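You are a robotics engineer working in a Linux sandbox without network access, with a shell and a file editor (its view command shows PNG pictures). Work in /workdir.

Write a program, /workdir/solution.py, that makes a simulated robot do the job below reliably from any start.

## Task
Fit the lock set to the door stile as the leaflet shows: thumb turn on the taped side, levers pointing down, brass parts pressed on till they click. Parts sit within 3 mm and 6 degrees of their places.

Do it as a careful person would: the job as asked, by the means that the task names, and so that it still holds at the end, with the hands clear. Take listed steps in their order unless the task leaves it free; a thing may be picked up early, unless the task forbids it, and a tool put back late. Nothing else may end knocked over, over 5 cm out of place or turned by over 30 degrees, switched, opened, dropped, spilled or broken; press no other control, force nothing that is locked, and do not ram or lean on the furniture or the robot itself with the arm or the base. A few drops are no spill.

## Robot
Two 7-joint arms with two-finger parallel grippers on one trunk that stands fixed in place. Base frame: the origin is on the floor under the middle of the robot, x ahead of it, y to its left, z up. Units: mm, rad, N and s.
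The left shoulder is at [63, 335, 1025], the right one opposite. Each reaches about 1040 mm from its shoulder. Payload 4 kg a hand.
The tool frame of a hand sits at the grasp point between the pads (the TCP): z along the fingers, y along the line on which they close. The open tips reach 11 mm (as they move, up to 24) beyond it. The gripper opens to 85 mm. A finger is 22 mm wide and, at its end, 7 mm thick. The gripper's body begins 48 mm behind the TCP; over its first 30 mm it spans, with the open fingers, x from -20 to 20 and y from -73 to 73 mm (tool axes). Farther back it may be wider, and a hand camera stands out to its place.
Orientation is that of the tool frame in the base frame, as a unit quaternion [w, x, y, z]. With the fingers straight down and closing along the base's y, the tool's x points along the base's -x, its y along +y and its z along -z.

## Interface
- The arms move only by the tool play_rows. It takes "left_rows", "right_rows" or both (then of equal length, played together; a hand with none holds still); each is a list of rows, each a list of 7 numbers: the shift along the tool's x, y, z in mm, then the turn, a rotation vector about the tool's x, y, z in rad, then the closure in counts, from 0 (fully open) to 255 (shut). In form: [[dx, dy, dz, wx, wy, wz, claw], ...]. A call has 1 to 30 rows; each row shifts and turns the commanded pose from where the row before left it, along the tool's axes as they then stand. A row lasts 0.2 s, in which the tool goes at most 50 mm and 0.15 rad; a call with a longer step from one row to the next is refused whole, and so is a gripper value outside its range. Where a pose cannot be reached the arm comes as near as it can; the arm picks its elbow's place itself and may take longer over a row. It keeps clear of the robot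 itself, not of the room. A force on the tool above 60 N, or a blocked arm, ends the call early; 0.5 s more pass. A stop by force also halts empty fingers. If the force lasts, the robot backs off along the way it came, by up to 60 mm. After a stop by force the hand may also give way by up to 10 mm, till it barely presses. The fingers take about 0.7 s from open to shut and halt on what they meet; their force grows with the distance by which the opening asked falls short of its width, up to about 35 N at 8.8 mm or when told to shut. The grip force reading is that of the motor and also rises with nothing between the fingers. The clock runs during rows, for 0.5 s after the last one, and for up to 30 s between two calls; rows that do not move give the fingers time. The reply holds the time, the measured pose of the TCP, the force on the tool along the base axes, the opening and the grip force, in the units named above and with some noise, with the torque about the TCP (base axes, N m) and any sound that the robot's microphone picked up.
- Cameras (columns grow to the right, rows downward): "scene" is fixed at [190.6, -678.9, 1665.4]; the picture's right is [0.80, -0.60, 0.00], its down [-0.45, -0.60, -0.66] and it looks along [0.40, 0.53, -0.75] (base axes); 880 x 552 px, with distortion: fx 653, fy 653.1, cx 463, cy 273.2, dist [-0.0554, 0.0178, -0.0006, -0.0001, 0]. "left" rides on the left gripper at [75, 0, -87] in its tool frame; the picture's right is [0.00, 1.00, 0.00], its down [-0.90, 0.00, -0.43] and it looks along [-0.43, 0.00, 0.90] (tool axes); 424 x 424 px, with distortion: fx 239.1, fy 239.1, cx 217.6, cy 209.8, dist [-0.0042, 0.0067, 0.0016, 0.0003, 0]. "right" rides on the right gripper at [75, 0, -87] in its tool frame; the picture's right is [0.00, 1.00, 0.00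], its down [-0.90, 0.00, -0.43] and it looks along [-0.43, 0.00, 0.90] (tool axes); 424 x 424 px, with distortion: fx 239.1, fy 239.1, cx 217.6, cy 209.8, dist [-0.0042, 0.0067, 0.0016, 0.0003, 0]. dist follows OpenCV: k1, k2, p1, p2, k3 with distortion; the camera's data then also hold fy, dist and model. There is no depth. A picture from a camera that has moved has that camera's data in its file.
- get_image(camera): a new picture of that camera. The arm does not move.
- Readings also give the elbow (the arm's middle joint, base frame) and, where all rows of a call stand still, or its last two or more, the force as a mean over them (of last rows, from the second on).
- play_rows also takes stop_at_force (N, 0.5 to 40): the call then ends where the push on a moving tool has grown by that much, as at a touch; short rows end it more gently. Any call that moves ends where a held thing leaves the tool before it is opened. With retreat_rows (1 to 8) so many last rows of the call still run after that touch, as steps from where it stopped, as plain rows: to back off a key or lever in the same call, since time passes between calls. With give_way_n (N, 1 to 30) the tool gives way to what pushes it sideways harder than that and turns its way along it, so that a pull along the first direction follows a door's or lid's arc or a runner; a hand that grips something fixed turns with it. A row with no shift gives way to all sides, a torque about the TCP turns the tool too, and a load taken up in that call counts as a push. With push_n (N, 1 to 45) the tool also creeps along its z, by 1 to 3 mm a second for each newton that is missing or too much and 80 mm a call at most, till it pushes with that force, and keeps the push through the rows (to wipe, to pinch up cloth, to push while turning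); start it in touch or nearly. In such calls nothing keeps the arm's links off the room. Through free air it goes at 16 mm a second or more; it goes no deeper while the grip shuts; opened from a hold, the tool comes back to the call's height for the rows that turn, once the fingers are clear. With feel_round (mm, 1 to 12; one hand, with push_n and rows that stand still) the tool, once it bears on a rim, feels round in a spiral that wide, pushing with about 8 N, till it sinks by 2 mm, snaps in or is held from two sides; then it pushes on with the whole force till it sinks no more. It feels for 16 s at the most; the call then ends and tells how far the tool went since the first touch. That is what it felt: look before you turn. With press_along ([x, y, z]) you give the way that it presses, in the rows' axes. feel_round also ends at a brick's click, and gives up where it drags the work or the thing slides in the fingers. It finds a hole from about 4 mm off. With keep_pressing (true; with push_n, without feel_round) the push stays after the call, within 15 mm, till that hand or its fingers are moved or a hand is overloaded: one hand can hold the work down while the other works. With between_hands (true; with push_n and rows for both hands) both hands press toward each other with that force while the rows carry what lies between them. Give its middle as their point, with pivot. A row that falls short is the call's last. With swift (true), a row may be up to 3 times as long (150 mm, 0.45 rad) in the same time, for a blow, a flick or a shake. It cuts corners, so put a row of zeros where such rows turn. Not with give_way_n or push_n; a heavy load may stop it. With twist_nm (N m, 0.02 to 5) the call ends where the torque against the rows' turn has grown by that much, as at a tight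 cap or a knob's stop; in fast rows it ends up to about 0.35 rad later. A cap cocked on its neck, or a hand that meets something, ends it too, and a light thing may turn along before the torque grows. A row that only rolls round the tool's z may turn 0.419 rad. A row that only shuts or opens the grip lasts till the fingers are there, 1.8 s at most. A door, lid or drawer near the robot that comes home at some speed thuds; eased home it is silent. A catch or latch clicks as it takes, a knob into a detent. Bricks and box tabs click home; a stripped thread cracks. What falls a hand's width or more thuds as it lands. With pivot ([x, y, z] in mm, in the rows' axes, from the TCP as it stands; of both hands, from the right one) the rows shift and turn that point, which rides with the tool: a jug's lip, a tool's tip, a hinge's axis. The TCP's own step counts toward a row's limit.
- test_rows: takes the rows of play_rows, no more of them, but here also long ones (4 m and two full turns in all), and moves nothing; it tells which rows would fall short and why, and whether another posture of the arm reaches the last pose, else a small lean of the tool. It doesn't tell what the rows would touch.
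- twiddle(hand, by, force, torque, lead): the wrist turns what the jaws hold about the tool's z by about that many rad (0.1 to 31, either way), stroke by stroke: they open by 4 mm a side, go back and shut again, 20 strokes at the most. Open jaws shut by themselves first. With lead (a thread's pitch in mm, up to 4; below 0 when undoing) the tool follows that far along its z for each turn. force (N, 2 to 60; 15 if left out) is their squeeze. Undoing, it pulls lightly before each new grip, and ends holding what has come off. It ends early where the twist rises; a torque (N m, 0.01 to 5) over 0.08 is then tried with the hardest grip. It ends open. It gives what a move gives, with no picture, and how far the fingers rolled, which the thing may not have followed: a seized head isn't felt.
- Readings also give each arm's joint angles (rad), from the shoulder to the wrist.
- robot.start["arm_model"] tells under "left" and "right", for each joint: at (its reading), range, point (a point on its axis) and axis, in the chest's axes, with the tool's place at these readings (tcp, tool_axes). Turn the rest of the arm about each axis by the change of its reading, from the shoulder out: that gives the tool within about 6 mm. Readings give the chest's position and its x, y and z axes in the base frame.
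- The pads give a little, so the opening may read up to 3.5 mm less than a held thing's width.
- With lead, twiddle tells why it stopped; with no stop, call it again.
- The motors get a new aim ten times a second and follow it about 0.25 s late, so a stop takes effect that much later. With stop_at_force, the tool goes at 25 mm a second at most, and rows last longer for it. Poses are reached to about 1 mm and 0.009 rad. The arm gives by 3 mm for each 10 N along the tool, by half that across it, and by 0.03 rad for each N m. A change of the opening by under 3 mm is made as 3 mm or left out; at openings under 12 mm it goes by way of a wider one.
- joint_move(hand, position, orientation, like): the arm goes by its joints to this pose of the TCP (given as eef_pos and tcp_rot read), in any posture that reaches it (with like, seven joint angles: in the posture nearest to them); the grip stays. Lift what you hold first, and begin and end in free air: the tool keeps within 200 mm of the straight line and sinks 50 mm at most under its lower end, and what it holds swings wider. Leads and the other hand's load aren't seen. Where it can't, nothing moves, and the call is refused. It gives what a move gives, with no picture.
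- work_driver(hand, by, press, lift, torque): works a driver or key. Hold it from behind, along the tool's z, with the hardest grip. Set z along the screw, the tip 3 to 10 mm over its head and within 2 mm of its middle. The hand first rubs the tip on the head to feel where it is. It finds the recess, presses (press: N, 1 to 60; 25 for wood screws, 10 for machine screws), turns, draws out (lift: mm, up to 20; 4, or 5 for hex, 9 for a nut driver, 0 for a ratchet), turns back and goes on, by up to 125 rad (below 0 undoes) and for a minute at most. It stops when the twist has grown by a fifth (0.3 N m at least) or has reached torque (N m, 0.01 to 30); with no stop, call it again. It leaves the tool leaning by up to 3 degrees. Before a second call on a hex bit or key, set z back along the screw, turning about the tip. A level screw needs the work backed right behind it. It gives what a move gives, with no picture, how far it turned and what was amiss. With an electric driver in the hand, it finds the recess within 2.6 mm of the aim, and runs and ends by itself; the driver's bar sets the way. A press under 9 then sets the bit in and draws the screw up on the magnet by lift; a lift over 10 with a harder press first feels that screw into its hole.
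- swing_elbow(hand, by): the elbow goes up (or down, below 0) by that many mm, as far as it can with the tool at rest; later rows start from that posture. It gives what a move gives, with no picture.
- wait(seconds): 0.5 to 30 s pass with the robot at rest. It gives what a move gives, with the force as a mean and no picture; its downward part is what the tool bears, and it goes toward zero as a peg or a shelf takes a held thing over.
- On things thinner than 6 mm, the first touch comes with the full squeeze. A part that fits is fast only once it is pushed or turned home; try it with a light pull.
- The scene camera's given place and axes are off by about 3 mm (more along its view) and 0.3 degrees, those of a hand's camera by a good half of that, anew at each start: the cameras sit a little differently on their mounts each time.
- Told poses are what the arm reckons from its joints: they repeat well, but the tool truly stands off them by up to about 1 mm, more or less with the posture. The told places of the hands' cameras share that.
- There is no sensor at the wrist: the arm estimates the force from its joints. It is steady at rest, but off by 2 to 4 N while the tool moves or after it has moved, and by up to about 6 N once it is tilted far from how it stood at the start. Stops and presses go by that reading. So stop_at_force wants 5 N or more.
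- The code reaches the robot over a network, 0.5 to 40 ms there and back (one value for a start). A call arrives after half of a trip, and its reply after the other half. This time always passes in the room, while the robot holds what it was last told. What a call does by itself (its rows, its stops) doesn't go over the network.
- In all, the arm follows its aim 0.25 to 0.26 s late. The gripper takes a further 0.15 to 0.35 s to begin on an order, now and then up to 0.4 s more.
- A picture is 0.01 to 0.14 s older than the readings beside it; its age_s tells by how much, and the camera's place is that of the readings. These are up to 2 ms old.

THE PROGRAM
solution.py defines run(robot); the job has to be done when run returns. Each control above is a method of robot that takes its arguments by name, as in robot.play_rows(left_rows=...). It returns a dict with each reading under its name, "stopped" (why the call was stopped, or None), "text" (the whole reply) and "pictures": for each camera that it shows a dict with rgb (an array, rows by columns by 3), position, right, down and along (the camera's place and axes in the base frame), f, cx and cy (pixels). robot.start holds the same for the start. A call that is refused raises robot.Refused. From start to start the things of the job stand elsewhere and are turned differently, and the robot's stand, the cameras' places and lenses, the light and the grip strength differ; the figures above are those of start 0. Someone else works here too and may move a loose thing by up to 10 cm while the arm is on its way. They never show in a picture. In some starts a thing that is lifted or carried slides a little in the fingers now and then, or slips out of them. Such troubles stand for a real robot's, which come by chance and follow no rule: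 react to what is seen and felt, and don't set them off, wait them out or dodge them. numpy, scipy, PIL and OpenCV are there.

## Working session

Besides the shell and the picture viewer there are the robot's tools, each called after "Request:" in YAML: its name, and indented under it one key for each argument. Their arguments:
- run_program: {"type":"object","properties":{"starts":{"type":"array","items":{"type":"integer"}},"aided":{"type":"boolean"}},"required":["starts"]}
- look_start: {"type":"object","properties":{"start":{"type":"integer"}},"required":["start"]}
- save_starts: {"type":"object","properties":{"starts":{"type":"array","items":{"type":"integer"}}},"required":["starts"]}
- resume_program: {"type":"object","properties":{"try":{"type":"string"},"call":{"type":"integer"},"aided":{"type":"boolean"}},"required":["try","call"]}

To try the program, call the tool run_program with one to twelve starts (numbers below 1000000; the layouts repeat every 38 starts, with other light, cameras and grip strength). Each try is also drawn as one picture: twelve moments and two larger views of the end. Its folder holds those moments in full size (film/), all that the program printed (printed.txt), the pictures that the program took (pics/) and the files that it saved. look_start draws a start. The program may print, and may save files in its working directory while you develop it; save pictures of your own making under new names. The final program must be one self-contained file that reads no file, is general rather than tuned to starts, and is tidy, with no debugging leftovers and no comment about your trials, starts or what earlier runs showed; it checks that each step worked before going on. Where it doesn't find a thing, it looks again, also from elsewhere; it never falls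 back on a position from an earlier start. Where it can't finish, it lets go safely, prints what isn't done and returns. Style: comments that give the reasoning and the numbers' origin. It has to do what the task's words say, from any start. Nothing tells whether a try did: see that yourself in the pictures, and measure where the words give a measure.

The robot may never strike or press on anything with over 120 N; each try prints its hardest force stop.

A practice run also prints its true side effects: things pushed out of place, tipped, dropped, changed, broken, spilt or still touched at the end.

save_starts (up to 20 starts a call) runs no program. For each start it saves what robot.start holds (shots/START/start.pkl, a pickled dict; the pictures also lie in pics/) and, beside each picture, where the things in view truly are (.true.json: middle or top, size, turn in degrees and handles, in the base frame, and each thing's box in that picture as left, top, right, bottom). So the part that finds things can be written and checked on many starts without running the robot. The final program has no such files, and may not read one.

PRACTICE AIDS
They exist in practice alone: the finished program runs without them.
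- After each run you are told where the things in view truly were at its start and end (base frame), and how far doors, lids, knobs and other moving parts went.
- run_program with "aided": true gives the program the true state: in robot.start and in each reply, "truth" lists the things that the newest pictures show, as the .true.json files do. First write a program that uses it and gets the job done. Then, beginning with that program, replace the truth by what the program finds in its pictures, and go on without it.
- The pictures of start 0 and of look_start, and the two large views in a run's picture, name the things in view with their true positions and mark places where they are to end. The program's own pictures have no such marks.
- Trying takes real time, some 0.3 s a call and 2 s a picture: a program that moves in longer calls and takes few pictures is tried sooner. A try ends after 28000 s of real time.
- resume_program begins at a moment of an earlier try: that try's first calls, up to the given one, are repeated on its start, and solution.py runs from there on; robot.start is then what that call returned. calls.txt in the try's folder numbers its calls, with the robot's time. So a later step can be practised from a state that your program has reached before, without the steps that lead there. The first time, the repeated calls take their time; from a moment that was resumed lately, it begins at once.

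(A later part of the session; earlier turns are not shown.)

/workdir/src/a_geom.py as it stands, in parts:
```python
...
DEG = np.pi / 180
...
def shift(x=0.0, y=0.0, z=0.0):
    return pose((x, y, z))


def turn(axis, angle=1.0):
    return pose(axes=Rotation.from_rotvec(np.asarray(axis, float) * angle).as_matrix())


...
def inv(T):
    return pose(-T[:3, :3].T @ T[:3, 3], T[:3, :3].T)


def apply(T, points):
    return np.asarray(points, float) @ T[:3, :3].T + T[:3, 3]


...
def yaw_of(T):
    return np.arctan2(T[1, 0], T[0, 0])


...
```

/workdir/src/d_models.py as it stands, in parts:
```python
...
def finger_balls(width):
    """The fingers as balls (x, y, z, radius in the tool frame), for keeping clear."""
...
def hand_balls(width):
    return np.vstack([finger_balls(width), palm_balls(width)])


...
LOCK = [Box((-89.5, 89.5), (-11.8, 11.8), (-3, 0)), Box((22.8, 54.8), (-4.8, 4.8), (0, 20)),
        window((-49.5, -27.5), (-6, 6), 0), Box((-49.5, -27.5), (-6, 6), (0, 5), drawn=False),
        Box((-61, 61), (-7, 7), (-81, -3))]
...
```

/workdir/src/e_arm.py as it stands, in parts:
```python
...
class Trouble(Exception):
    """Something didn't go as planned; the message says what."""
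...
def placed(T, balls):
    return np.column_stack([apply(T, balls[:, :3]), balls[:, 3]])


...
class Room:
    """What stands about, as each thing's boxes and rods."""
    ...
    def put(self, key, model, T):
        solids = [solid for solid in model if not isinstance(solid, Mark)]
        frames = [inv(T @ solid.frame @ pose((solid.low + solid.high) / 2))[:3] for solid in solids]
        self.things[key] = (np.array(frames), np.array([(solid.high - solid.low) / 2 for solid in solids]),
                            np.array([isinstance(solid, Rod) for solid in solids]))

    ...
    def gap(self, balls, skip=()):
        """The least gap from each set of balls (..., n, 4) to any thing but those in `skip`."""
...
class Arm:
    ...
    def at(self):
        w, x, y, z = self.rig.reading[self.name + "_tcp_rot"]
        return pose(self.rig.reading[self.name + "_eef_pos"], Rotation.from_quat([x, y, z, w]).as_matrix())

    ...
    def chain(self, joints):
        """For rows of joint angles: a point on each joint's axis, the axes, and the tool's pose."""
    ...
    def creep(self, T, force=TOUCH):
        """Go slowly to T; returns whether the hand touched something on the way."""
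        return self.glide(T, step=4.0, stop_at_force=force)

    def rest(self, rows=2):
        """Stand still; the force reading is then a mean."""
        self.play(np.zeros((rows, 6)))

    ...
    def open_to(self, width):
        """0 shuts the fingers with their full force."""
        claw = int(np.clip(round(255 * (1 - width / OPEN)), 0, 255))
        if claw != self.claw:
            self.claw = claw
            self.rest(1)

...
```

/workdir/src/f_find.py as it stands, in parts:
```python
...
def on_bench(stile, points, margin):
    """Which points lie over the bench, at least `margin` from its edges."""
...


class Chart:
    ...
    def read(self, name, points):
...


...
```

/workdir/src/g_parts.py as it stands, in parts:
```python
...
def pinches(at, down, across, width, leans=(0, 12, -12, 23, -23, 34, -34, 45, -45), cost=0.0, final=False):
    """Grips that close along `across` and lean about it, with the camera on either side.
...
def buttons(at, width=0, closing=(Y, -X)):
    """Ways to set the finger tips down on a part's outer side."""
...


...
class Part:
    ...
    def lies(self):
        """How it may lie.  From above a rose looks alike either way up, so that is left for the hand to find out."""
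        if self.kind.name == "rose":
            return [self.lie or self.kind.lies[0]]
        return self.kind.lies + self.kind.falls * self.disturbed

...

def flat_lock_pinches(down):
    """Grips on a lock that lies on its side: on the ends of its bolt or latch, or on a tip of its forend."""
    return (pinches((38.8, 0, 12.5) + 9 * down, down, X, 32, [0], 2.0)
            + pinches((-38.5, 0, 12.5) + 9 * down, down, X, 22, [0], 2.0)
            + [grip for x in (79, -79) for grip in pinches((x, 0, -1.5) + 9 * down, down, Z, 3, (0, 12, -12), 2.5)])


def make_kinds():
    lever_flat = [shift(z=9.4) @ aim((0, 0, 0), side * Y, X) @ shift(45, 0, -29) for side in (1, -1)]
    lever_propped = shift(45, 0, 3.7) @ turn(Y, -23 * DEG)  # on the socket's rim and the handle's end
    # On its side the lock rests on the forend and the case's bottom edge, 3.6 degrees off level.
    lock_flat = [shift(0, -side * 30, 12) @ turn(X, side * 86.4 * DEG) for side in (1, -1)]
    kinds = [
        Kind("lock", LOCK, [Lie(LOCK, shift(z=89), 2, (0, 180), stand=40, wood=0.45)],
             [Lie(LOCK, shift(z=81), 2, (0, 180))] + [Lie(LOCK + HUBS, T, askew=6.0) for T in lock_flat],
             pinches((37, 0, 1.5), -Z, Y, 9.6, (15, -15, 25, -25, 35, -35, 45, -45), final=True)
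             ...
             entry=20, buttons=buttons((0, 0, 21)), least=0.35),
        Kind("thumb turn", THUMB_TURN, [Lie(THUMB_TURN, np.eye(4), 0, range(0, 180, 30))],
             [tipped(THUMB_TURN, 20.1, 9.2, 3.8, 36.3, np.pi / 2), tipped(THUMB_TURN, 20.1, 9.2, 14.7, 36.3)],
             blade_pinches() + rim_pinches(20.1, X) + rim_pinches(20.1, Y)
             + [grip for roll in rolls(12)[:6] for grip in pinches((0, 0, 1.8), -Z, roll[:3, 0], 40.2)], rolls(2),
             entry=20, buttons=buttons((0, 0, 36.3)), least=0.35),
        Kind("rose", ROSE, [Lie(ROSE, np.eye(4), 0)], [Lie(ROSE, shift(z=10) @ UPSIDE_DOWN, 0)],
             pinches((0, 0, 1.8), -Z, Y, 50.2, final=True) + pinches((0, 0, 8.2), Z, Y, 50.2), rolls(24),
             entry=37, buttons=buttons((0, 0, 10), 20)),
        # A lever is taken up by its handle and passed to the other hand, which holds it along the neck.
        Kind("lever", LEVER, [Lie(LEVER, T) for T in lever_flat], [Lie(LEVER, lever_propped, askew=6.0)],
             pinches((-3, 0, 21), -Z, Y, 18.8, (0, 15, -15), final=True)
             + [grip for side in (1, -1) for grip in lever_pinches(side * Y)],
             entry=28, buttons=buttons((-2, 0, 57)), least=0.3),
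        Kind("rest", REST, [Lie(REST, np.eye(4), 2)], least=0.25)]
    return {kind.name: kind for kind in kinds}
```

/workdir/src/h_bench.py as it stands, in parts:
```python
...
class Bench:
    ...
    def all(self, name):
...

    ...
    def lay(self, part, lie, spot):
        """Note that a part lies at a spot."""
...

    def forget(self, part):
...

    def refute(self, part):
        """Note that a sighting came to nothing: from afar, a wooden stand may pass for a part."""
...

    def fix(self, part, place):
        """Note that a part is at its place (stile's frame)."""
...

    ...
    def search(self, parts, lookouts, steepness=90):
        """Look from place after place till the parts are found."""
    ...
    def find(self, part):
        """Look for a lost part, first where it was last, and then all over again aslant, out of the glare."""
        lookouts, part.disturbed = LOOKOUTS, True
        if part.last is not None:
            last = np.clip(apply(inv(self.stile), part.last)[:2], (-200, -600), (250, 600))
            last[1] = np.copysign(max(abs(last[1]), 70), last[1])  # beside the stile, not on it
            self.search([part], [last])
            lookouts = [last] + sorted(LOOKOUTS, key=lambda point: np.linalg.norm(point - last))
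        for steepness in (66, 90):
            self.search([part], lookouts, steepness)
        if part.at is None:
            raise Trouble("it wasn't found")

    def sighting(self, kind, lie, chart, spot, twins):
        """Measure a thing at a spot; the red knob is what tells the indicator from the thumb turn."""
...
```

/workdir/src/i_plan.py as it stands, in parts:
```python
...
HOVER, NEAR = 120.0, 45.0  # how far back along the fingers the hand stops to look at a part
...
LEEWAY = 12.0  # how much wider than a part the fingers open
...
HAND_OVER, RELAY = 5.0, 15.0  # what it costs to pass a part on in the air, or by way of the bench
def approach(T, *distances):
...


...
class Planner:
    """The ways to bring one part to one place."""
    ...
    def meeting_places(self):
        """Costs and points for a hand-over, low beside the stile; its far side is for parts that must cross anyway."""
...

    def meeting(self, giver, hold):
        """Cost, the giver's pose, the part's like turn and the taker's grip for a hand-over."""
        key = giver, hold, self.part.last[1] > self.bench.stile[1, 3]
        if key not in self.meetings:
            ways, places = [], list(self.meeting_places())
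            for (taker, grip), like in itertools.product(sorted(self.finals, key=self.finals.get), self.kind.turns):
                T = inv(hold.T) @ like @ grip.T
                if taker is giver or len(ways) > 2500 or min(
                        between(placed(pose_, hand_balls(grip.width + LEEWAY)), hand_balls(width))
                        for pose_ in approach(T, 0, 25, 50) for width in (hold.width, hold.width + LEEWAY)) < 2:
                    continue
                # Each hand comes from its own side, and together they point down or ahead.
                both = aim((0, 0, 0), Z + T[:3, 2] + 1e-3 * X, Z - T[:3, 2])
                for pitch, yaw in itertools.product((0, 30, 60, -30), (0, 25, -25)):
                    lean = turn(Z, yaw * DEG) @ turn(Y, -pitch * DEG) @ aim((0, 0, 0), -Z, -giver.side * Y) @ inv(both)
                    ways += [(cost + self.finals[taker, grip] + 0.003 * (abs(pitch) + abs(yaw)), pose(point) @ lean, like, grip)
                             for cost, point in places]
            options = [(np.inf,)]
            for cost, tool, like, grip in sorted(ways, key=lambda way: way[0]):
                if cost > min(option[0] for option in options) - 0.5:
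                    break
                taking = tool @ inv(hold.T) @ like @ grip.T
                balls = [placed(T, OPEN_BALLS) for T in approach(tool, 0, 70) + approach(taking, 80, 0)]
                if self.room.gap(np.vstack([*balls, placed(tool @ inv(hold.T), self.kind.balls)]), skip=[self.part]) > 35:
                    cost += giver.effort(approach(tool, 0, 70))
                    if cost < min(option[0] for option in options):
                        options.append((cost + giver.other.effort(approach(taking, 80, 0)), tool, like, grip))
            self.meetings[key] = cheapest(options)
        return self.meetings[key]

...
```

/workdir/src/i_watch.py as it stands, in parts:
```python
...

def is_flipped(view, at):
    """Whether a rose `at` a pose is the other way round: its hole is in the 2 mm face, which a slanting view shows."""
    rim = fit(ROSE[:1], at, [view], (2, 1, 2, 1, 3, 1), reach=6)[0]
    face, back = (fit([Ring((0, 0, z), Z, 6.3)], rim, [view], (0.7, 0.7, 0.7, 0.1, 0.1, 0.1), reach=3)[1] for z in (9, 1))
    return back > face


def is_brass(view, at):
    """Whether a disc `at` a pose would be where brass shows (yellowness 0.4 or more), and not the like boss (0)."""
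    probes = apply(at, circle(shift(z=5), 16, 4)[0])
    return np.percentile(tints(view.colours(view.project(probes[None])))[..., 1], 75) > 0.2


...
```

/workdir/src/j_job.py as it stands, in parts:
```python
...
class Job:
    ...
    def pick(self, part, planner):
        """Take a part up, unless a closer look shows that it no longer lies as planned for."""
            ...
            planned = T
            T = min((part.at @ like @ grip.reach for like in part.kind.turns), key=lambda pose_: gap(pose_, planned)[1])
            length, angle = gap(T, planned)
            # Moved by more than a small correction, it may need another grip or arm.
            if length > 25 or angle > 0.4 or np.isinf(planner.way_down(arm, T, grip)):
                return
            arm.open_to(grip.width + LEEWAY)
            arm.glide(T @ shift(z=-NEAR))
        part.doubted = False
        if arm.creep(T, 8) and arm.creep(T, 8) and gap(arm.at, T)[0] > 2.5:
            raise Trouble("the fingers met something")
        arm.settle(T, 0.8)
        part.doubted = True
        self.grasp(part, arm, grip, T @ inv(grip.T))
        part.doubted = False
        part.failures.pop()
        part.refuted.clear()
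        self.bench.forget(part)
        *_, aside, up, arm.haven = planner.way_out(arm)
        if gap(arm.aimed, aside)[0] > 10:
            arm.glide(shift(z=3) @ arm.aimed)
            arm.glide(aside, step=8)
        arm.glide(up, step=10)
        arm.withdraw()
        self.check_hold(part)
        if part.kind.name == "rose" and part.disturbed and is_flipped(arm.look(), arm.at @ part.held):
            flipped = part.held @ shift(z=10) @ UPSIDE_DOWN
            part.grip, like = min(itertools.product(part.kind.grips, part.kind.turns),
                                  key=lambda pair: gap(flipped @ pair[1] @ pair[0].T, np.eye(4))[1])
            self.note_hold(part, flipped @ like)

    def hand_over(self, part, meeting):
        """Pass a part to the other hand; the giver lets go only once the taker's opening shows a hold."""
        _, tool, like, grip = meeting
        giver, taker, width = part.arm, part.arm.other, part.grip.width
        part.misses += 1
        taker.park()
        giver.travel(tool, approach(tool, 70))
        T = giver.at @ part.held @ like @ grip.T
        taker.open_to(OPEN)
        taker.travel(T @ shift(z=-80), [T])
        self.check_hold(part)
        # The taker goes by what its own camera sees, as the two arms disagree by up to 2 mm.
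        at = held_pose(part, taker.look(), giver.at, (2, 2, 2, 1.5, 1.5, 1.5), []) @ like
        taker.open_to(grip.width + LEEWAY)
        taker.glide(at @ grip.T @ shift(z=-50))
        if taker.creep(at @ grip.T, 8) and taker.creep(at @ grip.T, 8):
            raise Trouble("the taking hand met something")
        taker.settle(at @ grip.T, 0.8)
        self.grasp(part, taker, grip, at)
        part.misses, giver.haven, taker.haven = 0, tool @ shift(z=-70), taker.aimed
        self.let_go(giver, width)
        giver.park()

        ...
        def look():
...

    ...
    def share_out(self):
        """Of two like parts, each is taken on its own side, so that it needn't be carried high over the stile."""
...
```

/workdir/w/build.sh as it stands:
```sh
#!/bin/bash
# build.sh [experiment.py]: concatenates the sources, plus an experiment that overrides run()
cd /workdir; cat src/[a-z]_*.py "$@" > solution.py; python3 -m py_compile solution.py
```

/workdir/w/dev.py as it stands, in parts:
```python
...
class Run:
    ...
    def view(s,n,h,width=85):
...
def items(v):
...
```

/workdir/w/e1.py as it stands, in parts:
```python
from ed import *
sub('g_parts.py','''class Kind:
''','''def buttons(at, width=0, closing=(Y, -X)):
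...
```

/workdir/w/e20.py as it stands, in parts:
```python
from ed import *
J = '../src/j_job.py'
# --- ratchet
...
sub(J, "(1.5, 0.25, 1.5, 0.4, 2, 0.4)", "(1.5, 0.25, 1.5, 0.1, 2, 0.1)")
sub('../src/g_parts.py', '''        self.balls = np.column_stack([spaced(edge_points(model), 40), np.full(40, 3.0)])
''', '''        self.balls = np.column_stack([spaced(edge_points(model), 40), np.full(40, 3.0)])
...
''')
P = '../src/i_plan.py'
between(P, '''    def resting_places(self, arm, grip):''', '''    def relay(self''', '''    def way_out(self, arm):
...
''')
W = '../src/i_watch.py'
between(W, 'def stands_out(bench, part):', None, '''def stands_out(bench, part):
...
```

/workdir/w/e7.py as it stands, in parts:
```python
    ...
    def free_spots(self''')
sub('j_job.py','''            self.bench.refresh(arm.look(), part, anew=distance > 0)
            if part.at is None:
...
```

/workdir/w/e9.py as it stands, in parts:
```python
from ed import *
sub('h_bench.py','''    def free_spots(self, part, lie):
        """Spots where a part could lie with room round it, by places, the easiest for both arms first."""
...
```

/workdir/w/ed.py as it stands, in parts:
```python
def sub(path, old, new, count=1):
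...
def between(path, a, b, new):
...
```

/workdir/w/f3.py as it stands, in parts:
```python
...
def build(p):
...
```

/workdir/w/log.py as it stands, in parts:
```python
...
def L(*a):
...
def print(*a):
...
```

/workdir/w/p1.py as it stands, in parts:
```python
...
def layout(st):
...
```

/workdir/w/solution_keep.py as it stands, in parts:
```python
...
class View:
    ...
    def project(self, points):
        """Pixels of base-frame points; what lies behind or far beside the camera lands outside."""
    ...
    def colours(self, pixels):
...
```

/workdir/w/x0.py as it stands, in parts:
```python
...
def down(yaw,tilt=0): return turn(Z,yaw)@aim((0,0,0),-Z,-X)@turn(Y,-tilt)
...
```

```bash
cd /workdir/w && python - <<'E'
from ed import *
s=open('../src/i_watch.py').read()
a=s.index('def is_flipped'); b=s.index('def is_brass')
s=s[:a]+'''def is_hollow(view, spot):
    """Whether a rose at a spot lies hollow side up.

    Its far inner wall is then darker than the rim above it, by a fifth or more; on its smooth
    face the brightness rises outward by an eighth at most.
    """
    top = spot @ shift(z=10)
    x, y, _ = apply(inv(top), view.eye)
    angles, radii = np.meshgrid(np.arctan2(-y, -x) + np.linspace(-1.4, 1.4, 29), np.arange(17, 24.1, 0.5))
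    probes = apply(top, np.dstack([radii * np.cos(angles), radii * np.sin(angles), 0 * radii]))
    green = np.log(view.colours(view.project(probes))[..., 1] + 10)
    return np.median((green - np.minimum.accumulate(green)).max(0)) > 0.15


'''+s[b:]
open('../src/i_watch.py','w').write(s)
s=open('../src/j_job.py').read()
a=s.index('        if part.kind.name == "rose" and part.disturbed and is_flipped'); b=s.index('    def hand_over')
s=s[:a]+'\n'+s[b:]
open('../src/j_job.py','w').write(s)
sub('j_job.py','''            if part.at is None:
                self.bench.refute(part)
                return
''','''            if part.at is None:
                self.bench.refute(part)
                raise Trouble("it isn't where it was seen")
''')
sub('j_job.py','''        part.doubted = False
        if arm.creep(T, 8) and''','''        if part.kind.name == "rose" and part.disturbed:
            lie, = part.kind.falls if is_hollow(view, part.spot) else part.kind.lies
            if lie is not part.lie:
                self.bench.lay(part, lie, part.spot)
                return
        part.doubted = False
        if arm.creep(T, 8) and''')
sub('g_parts.py','''From above a rose looks alike either way up, so that is left for the hand to find out.''','''From afar a rose looks alike either way up, so that is left for the closest look.''')
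sub('g_parts.py','''entry=37, buttons=buttons((0, 0, 10), 20)),''','''entry=37, buttons=buttons((0, 0, 10), 20), least=0.4),''')
sub('h_bench.py','''        for steepness in (66, 90):
            self.search([part], lookouts, steepness)
        if part.at is None:
            raise''','''        self.search([part], lookouts, 66)
        if part.at is None:
            part.refuted.clear()  # with nothing better in sight, they get another chance
            self.search([part], lookouts)
        if part.at is None:
            raise''')
s=open('../src/i_plan.py').read()
a=s.index('    def meeting(self'); b=s.index('                # Each hand comes from its own side')
s=s[:a]+'''    def takings(self, taker, hold):
        """The six best ways (cost, like turn, grip) to take a part that the other hand has in a hold."""
        giving, ways = np.vstack([hand_balls(hold.width), hand_balls(hold.width + LEEWAY)]), []
        for grip in (grip for arm, grip in self.finals if arm is taker):
            coming = np.vstack([hand_balls(grip.width)] + [placed(T, hand_balls(grip.width + LEEWAY))
                                                           for T in approach(np.eye(4), 0, 25, 50)])
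            for like in self.kind.turns:
                room = between(placed(inv(hold.T) @ like @ grip.T, coming), giving)
                if room > 2:  # but more is better, as the part may sit 4 mm off in the hold
                    ways.append((self.finals[taker, grip] + 3 / room, like, grip))
        return sorted(ways, key=lambda way: way[0])[:6]

    def meeting(self, giver, hold):
        """Cost, the giver's pose, the part's like turn and the taker's grip for a hand-over."""
        key = giver, hold, self.part.last[1] > self.bench.stile[1, 3]
        if key not in self.meetings:
            ways, places = [], list(self.meeting_places())
            for onward, like, grip in self.takings(giver.other, hold):
                T = inv(hold.T) @ like @ grip.T
'''+s[b:]
s=s.replace("(cost + self.finals[taker, grip] + 0.003","(cost + onward + 0.003")
open('../src/i_plan.py','w').write(s)
E
sed -n '/def takings/,/return self.meetings/p' ../src/i_plan.py | tail -28; sed -n '/def find(/,/def sighting/p' ../src/h_bench.py
cat > tk.py <<'E'
from dev import *
import p1,time
job=p1.layout(9); b=job.bench; b.taped=-1; job.share_out()
for step,part in job.parts.items():
    if step.title.startswith('right') or 'spindle' in step.title or step.kind=='faceplate': continue
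    pl=Planner(b,part,step.place); t=time.time(); out=[]
    for hold in part.kind.grips:
        arm=[a for a,g in pl.finals][0]
        w=pl.takings(arm,hold); out.append(3/(w[0][0]-pl.finals[arm,w[0][2]]) if w else 0)
    print(step.title,'%.2f s each'%((time.time()-t)/len(out)),np.round(out).astype(int).tolist())
E
python tk.py
```

```text
                    ways.append((self.finals[taker, grip] + 3 / room, like, grip))
        return sorted(ways, key=lambda way: way[0])[:6]

    def meeting(self, giver, hold):
        """Cost, the giver's pose, the part's like turn and the taker's grip for a hand-over."""
        key = giver, hold, self.part.last[1] > self.bench.stile[1, 3]
        if key not in self.meetings:
            ways, places = [], list(self.meeting_places())
            for onward, like, grip in self.takings(giver.other, hold):
                T = inv(hold.T) @ like @ grip.T
                # Each hand comes from its own side, and together they point down or ahead.
                both = aim((0, 0, 0), Z + T[:3, 2] + 1e-3 * X, Z - T[:3, 2])
                for pitch, yaw in itertools.product((0, 30, 60, -30), (0, 25, -25)):
                    lean = turn(Z, yaw * DEG) @ turn(Y, -pitch * DEG) @ aim((0, 0, 0), -Z, -giver.side * Y) @ inv(both)
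                    ways += [(cost + onward + 0.003 * (abs(pitch) + abs(yaw)), pose(point) @ lean, like, grip)
                             for cost, point in places]
            options = [(np.inf,)]
            for cost, tool, like, grip in sorted(ways, key=lambda way: way[0]):
                if cost > min(option[0] for option in options) - 0.5:
                    break
                taking = tool @ inv(hold.T) @ like @ grip.T
                balls = [placed(T, OPEN_BALLS) for T in approach(tool, 0, 70) + approach(taking, 80, 0)]
                if self.room.gap(np.vstack([*balls, placed(tool @ inv(hold.T), self.kind.balls)]), skip=[self.part]) > 35:
                    cost += giver.effort(approach(tool, 0, 70))
                    if cost < min(option[0] for option in options):
                        options.append((cost + giver.other.effort(approach(taking, 80, 0)), tool, like, grip))
            self.meetings[key] = cheapest(options)
        return self.meetings[key]
    def find(self, part):
        """Look for a lost part, first where it was last, and then all over again aslant, out of the glare."""
        lookouts, part.disturbed = LOOKOUTS, True
        if part.last is not None:
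            last = np.clip(apply(inv(self.stile), part.last)[:2], (-200, -600), (250, 600))
            last[1] = np.copysign(max(abs(last[1]), 70), last[1])  # beside the stile, not on it
            self.search([part], [last])
            lookouts = [last] + sorted(LOOKOUTS, key=lambda point: np.linalg.norm(point - last))
        self.search([part], lookouts, 66)
        if part.at is None:
            part.refuted.clear()  # with nothing better in sight, they get another chance
            self.search([part], lookouts)
        if part.at is None:
            raise Trouble("it wasn't found")

    def sighting(self, kind, lie, chart, spot, twins):
lock 0.00 s each [0, 0, 0, 0, 0, 0, 0, 0, 0, 0, 0, 0, 0, 0, 0, 0, 0, 0, 4, 4, 18, 18, 16, 16, 16, 16, 37, 37, 37, 37, 40, 40, 0, 0, 4, 4, 18, 18, 16, 16, 16, 16, 37, 37, 40, 40, 37, 37]
indicator 0.06 s each [0, 0, 0, 0, 0, 0, 0, 0, 0, 0, 0, 0, 0, 0, 0, 0, 0, 0, 15, 15, 17, 17, 17, 17, 9, 9, 9, 9, 9, 9, 8, 8, 10, 10, 5, 5, 10, 10, 0, 0, 11, 11, 9, 9, 9, 9, 9, 9, 10, 10, 8, 8, 10, 10, 5, 5, 11, 11, 0, 0]
thumb turn 0.02 s each [0, 0, 0, 0, 0, 0, 0, 0, 0, 0, 0, 0, 0, 0, 0, 0, 0, 0, 0, 0, 0, 0, 0, 0, 0, 0, 0, 0, 0, 0, 0, 0, 0, 0, 0, 0, 0, 0, 0, 0, 0, 0, 0, 0, 0, 0, 0, 0, 0, 0, 0, 0, 0, 0, 20, 20, 21, 21, 21, 21, 15, 15, 14, 15, 14, 14, 13, 16, 12, 12, 12, 12, 12, 12, 5, 0, 14, 14, 15, 15, 14, 14, 15, 14, 12, 12, 16, 13, 12, 12, 12, 12, 14, 14, 0, 5, 16, 16, 18, 18, 18, 18, 10, 10, 13, 13, 10, 10, 12, 12, 9, 9, 10, 12, 10, 10, 7, 9, 12, 12, 10, 10, 10, 10, 13, 13, 9, 9, 12, 12, 10, 10, 12, 10, 12, 12, 9, 7, 0, 0, 0, 0, 0, 0, 0, 0, 0, 0, 0, 0, 0, 0, 0, 0, 0, 0, 0, 0, 0, 0, 0, 0, 0, 0, 0, 0, 0, 0, 0, 0, 0, 0, 0, 0, 0, 0, 0, 0, 0, 0, 0, 0, 0, 0, 0, 0, 0, 0, 0, 0, 0, 0, 0, 0, 0, 0, 0, 0, 0, 0, 0, 0, 0, 0, 0, 0, 0, 0, 0, 0, 0, 0, 0, 0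, 0, 0, 0, 0, 0, 0, 0, 0, 0, 0, 0, 0, 0, 0, 0, 0, 0, 0, 0, 0, 0, 0, 0, 0, 0, 0, 0, 0, 0, 0, 0, 0]
left rose 0.06 s each [0, 0, 0, 0, 0, 0, 0, 0, 0, 0, 0, 0, 0, 0, 0, 0, 0, 0, 21, 21, 21, 21, 21, 21, 21, 21, 21, 21, 23, 23, 23, 23, 24, 24, 24, 24]
left lever 0.00 s each [0, 0, 0, 0, 0, 0, 30, 30, 23, 23, 32, 32, 17, 17, 30, 30, 10, 10, 30, 30, 0, 0, 32, 32, 0, 0, 0, 0, 0, 0, 0, 0, 0, 0, 0, 0, 0, 0, 0, 0, 0, 0, 40, 40, 34, 34, 42, 42, 28, 28, 39, 39, 21, 21, 39, 39, 12, 12, 41, 41, 40, 35, 33, 25, 40, 40, 23, 21, 39, 39, 13, 13, 39, 39, 0, 0, 42, 42, 30, 30, 32, 32, 23, 23, 30, 30, 17, 17, 30, 30, 10, 10, 32, 32, 0, 0, 0, 0, 0, 0, 0, 0, 0, 0, 0, 0, 0, 0, 0, 0, 0, 0, 0, 0, 35, 40, 40, 40, 25, 33, 39, 39, 21, 23, 39, 39, 13, 13, 42, 42, 0, 0, 40, 40, 42, 42, 34, 34, 39, 39, 28, 28, 39, 39, 21, 21, 41, 41, 12, 12]
```

```bash
cd /workdir/w && export OMP_NUM_THREADS=1 OPENBLAS_NUM_THREADS=1 && cat > cov.py <<'E'
# how often a fallen part can be taken up: cov.py title samples
from dev import *
import p1,time,collections
title,N=sys.argv[1],int(sys.argv[2]); rng=np.random.default_rng(1); res=collections.Counter(); bad=[]; t0=time.time()
for st in rng.choice(38,N//6,replace=N//6>38):
    job=p1.layout(int(st)); b=job.bench; b.taped=-1; job.share_out()
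    for step,part in job.parts.items():
        if step.title==title: break
        b.forget(part); b.fix(part,step.place)
    pl=Planner(b,part,step.place); b.forget(part); n=0
    while n<6:
        lies=[l for l in part.kind.lies+part.kind.falls if not l.stand]
        if step.kind=='lock': lies=lies[1:]
        lie=lies[rng.integers(len(lies))]
        side=step.side or rng.choice([1,1,-1]); x,y=rng.normal(0,80),side*abs(rng.normal(100,70))
        spot=shift(b.stile[0,3]+x,b.stile[1,3]+y,740)@turn(Z,rng.uniform(0,7)); balls=placed(spot@lie.T,part.kind.balls)
        if b.room.gap(balls,skip=[part,'bench'])<-2 or not on_bench(b.stile,balls[:,:3],0).all(): continue
        n+=1; b.lay(part,lie,spot); p=pl.pick(part.at)
        k='none' if p is None else 'relay' if p[0]>=RELAY else 'hand' if (p[1],p[2]) not in pl.finals else 'direct'; res[k]+=1
        if p is None: bad.append((int(b.stile[0,3]),int(x),int(y),int(yaw_of(spot)/DEG),(part.kind.lies+part.kind.falls).index(lie)))
        b.forget(part)
print(title,dict(res),'%.0fs'%(time.time()-t0),bad[:24])
E
python cov.py lock 120 > c1.txt & python cov.py "left lever" 120 > c2.txt; wait; cat c1.txt c2.txt; sed -n '/^LOCK/,/^FACE/p' ../src/d_models.py
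```

```text
lock {'hand': 106, 'none': 11, 'relay': 3} 135s [(670, 116, 96, -157, 3), (670, 146, 241, -118, 2), (670, 103, 90, 174, 3), (520, -53, -109, -160, 2), (670, -18, 101, 2, 2), (670, 227, 194, -120, 2), (620, 126, 97, 173, 3), (620, 246, 99, 126, 2), (570, 58, -120, -3, 3), (570, -131, -97, 130, 2), (620, 209, 38, 3, 3)]
left lever {'relay': 13, 'direct': 35, 'hand': 69, 'none': 3} 112s [(670, 71, 75, -28, 2), (570, 203, 29, 81, 2), (670, 13, 120, 115, 2)]
LOCK = [Box((-89.5, 89.5), (-11.8, 11.8), (-3, 0)), Box((22.8, 54.8), (-4.8, 4.8), (0, 20)),
        window((-49.5, -27.5), (-6, 6), 0), Box((-49.5, -27.5), (-6, 6), (0, 5), drawn=False),
        Box((-61, 61), (-7, 7), (-81, -3))]
HUBS = [Path(*[(x + half * i, 7 * side, BOSS_Z + 3 + half * j) for i, j in ((1, 1), (1, -1), (-1, -1), (-1, 1), (1, 1))])
        for x, half in ((LEVER_X, 4.5), (TURN_X, 3.5)) for side in (1, -1)]
FACEPLATE = [Box((-89.5, 89.5), (-12, 12), (-3, 0)),
```

```bash
cd /workdir/w && export OMP_NUM_THREADS=1 OPENBLAS_NUM_THREADS=1 && python - <<'E'
s=open('../src/g_parts.py').read()
a=s.index('def flat_lock_pinches'); b=s.index('def make_kinds')
s=s[:a]+'''def flat_lock_pinches(down):
    """Grips on a lock that lies on its side: on the ends of its latch or bolt, or on a tip of its forend.

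    Leaning fingers take the bolt further out, to clear the forend.
    """
    grips = pinches((-38.5, 0, 12.5) + 9 * down, down, X, 22, [0], 2.0)
    for z, lean in ((12.5, 0), (16, 25), (18, -25), (18, -40)):
        grips += pinches((38.8, 0, z) + 9 * down, down, X, 32, [lean * down[1]], 2.0)
    for x in (79, -79):
        grips += pinches((x, 0, -1.5) + 9 * down, down, Z, 3, (0, 12, -12, 23, -23, 34, -34), 2.5)
    return grips


'''+s[b:]
open('../src/g_parts.py','w').write(s)
E
cat > fg.py <<'E'
from dev import *
k=make_kinds()['lock']; r=Room(); r.put('l',[s for s in LOCK if not isinstance(s,Mark)][::3],np.eye(4))
for g in k.grips[16:]:
    print((g.width,np.round(np.degrees(np.arccos(abs(g.T[1,2])))).item(),[round(float(r.gap(placed(g.T,finger_balls(w)))),1) for w in (g.width+12,)]),end=' ')
E
python fg.py; echo; python cov.py lock 120 > c1.txt & (python cov.py "left rose" 60; python cov.py "thumb turn" 48 ) > c2.txt; wait; cat c1.txt c2.txt
```

```text
(22, 0.0, [1.5]) (22, 0.0, [1.5]) (32, 0.0, [1.5]) (32, 0.0, [1.5]) (32, 25.0, [2.2]) (32, 25.0, [2.2]) (32, 25.0, [3.7]) (32, 25.0, [3.7]) (32, 40.0, [5.9]) (32, 40.0, [5.9]) (3, 0.0, [5.0]) (3, 0.0, [5.0]) (3, 12.0, [4.6]) (3, 12.0, [4.6]) (3, 12.0, [5.0]) (3, 12.0, [5.0]) (3, 23.0, [3.2]) (3, 23.0, [3.2]) (3, 23.0, [5.0]) (3, 23.0, [5.0]) (3, 34.0, [3.6]) (3, 34.0, [3.6]) (3, 34.0, [3.9]) (3, 34.0, [3.9]) (3, 0.0, [5.0]) (3, 0.0, [5.0]) (3, 12.0, [5.0]) (3, 12.0, [5.0]) (3, 12.0, [4.6]) (3, 12.0, [4.6]) (3, 23.0, [5.0]) (3, 23.0, [5.0]) (3, 23.0, [3.2]) (3, 23.0, [3.2]) (3, 34.0, [3.9]) (3, 34.0, [3.9]) (3, 34.0, [3.6]) (3, 34.0, [3.6]) (22, 0.0, [1.5]) (22, 0.0, [1.5]) (32, 0.0, [1.5]) (32, 0.0, [1.5]) (32, 25.0, [2.2]) (32, 25.0, [2.2]) (32, 25.0, [3.7]) (32, 25.0, [3.7]) (32, 40.0, [5.9]) (32, 40.0, [5.9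]) (3, 0.0, [5.0]) (3, 0.0, [5.0]) (3, 12.0, [5.0]) (3, 12.0, [5.0]) (3, 12.0, [4.6]) (3, 12.0, [4.6]) (3, 23.0, [5.0]) (3, 23.0, [5.0]) (3, 23.0, [3.2]) (3, 23.0, [3.2]) (3, 34.0, [3.9]) (3, 34.0, [3.9]) (3, 34.0, [3.6]) (3, 34.0, [3.6]) (3, 0.0, [5.0]) (3, 0.0, [5.0]) (3, 12.0, [4.6]) (3, 12.0, [4.6]) (3, 12.0, [5.0]) (3, 12.0, [5.0]) (3, 23.0, [3.2]) (3, 23.0, [3.2]) (3, 23.0, [5.0]) (3, 23.0, [5.0]) (3, 34.0, [3.6]) (3, 34.0, [3.6]) (3, 34.0, [3.9]) (3, 34.0, [3.9]) 
lock {'hand': 108, 'none': 3, 'relay': 9} 213s [(670, 116, 96, -157, 3), (570, 58, -120, -3, 3), (620, 209, 38, 3, 3)]
left rose {'direct': 27, 'hand': 29, 'relay': 2, 'none': 2} 350s [(570, 161, 25, 115, 0), (620, -112, 153, 37, 1)]
thumb turn {'relay': 5, 'direct': 15, 'hand': 20, 'none': 8} 106s [(570, 25, -42, -38, 2), (570, -23, -43, -123, 2), (570, 54, -55, 150, 2), (670, 42, -71, -42, 2), (620, 157, -114, 144, 2), (570, 229, -161, -117, 0), (570, 161, -25, 115, 0), (570, -12, -66, 22, 1)]
```

```bash
cd /workdir/w && cat > drop.py <<'E'


# ======== development: lets parts go at random moments, to exercise the recovery ========
_ODDS = {"lock": .6, "long spindle": .35, "short spindle": .35, "faceplate": .55, "indicator": .65, "thumb turn": .75, "rose": .65, "lever": 0}
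def _due(arm, p):
    job = _S["job"]
    if "rng" not in _S:
        _S["rng"] = np.random.default_rng(int(job.rig.robot.start["pictures"]["scene"]["rgb"].sum()))
        _S["due"] = {id(q): _S["rng"].uniform() < _ODDS.get(q.kind.name, 0) for q in job.bench.parts}
    part = next((q for q in job.bench.parts if q.arm is arm), None)
    if part and len(arm.load) and _S["due"][id(part)] and _S["rng"].uniform() < p:
        _S["due"][id(part)] = False
        return True
def _drop(arm):
    L("DROP at", arm.at[:3, 3] - _S["job"].bench.stile[:3, 3])
    arm.load = np.zeros((0, 4)); arm.open_to(arm.width + 14); arm.rest(); arm.open_to(0)
    raise Trouble("it was dropped on purpose")
_swing = Arm.swing
def _swing2(self, T, joints, splits=3):
    if splits == 3 and _due(self, .55):
        q = self.joints + _S["rng"].uniform(.15, 1) * (joints - self.joints)
        _swing(self, self.chain(q)[2][0], q); _drop(self)
    return _swing(self, T, joints, splits)
Arm.swing = _swing2
_feed = Job.feed
def _feed2(self, part, place, height):
    if _due(part.arm, 1): _drop(part.arm)
    return _feed(self, part, place, height)
Job.feed = _feed2
_adv = Job.advance
class _TooLong(Exception): pass
def _adv2(self, part, step, planner):
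    if self.rig.reading["time"] - _S["t0"] > 520 and part.arm is None: raise _TooLong()
    return _adv(self, part, step, planner)
Job.advance = _adv2
_do = Job.do
def _do2(self, step):
    part = self.parts[step]; _S["t0"] = self.rig.reading["time"]
    if step.kind == "lever" or _S["t0"] > 1650: part.done = part.clicked = True; return
    try: _do(self, step)
    except (Trouble, _TooLong) as e:
        print("FAILED", step.title, e)
        if "spindle" in step.kind or step.kind == "lock": raise Trouble("cannot go on")
        part.done = part.clicked = True
Job.do = _do2
E
cd /workdir && export OMP_NUM_THREADS=1 OPENBLAS_NUM_THREADS=1 && (cd w; python mock.py 9 3 & python mock.py 13 30; wait) && w/build.sh w/log.py w/drop.py && echo built
```

```text
   !! row falls short right [690.44 111.76 813.63] [ 0.72  1.36 -0.36  0.3   0.74  1.41 -1.35]
13 sim 925 cpu 44 lo:350/33/18 sh:146/18/0 fa:280/9/4 in:186/12/2 th:147/9/0 ro:177/32/11 le:180/48/0
9 sim 970 cpu 50 lo:349/31/16 sh:146/18/1 fa:278/15/5 in:157/10/0 th:150/18/0 ro:182/29/12 le:262/40/22
30 sim 977 cpu 53 lo:349/33/17 sh:146/18/13 fa:278/10/2 in:154/13/1 th:161/21/2 ro:178/22/16 le:200/46/1
3 sim 1010 cpu 78 lo:350/31/20 sh:146/15/0 fa:278/13/2 in:147/16/0 th:147/15/7 ro:341/44/86 le:182/53/24
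built
```

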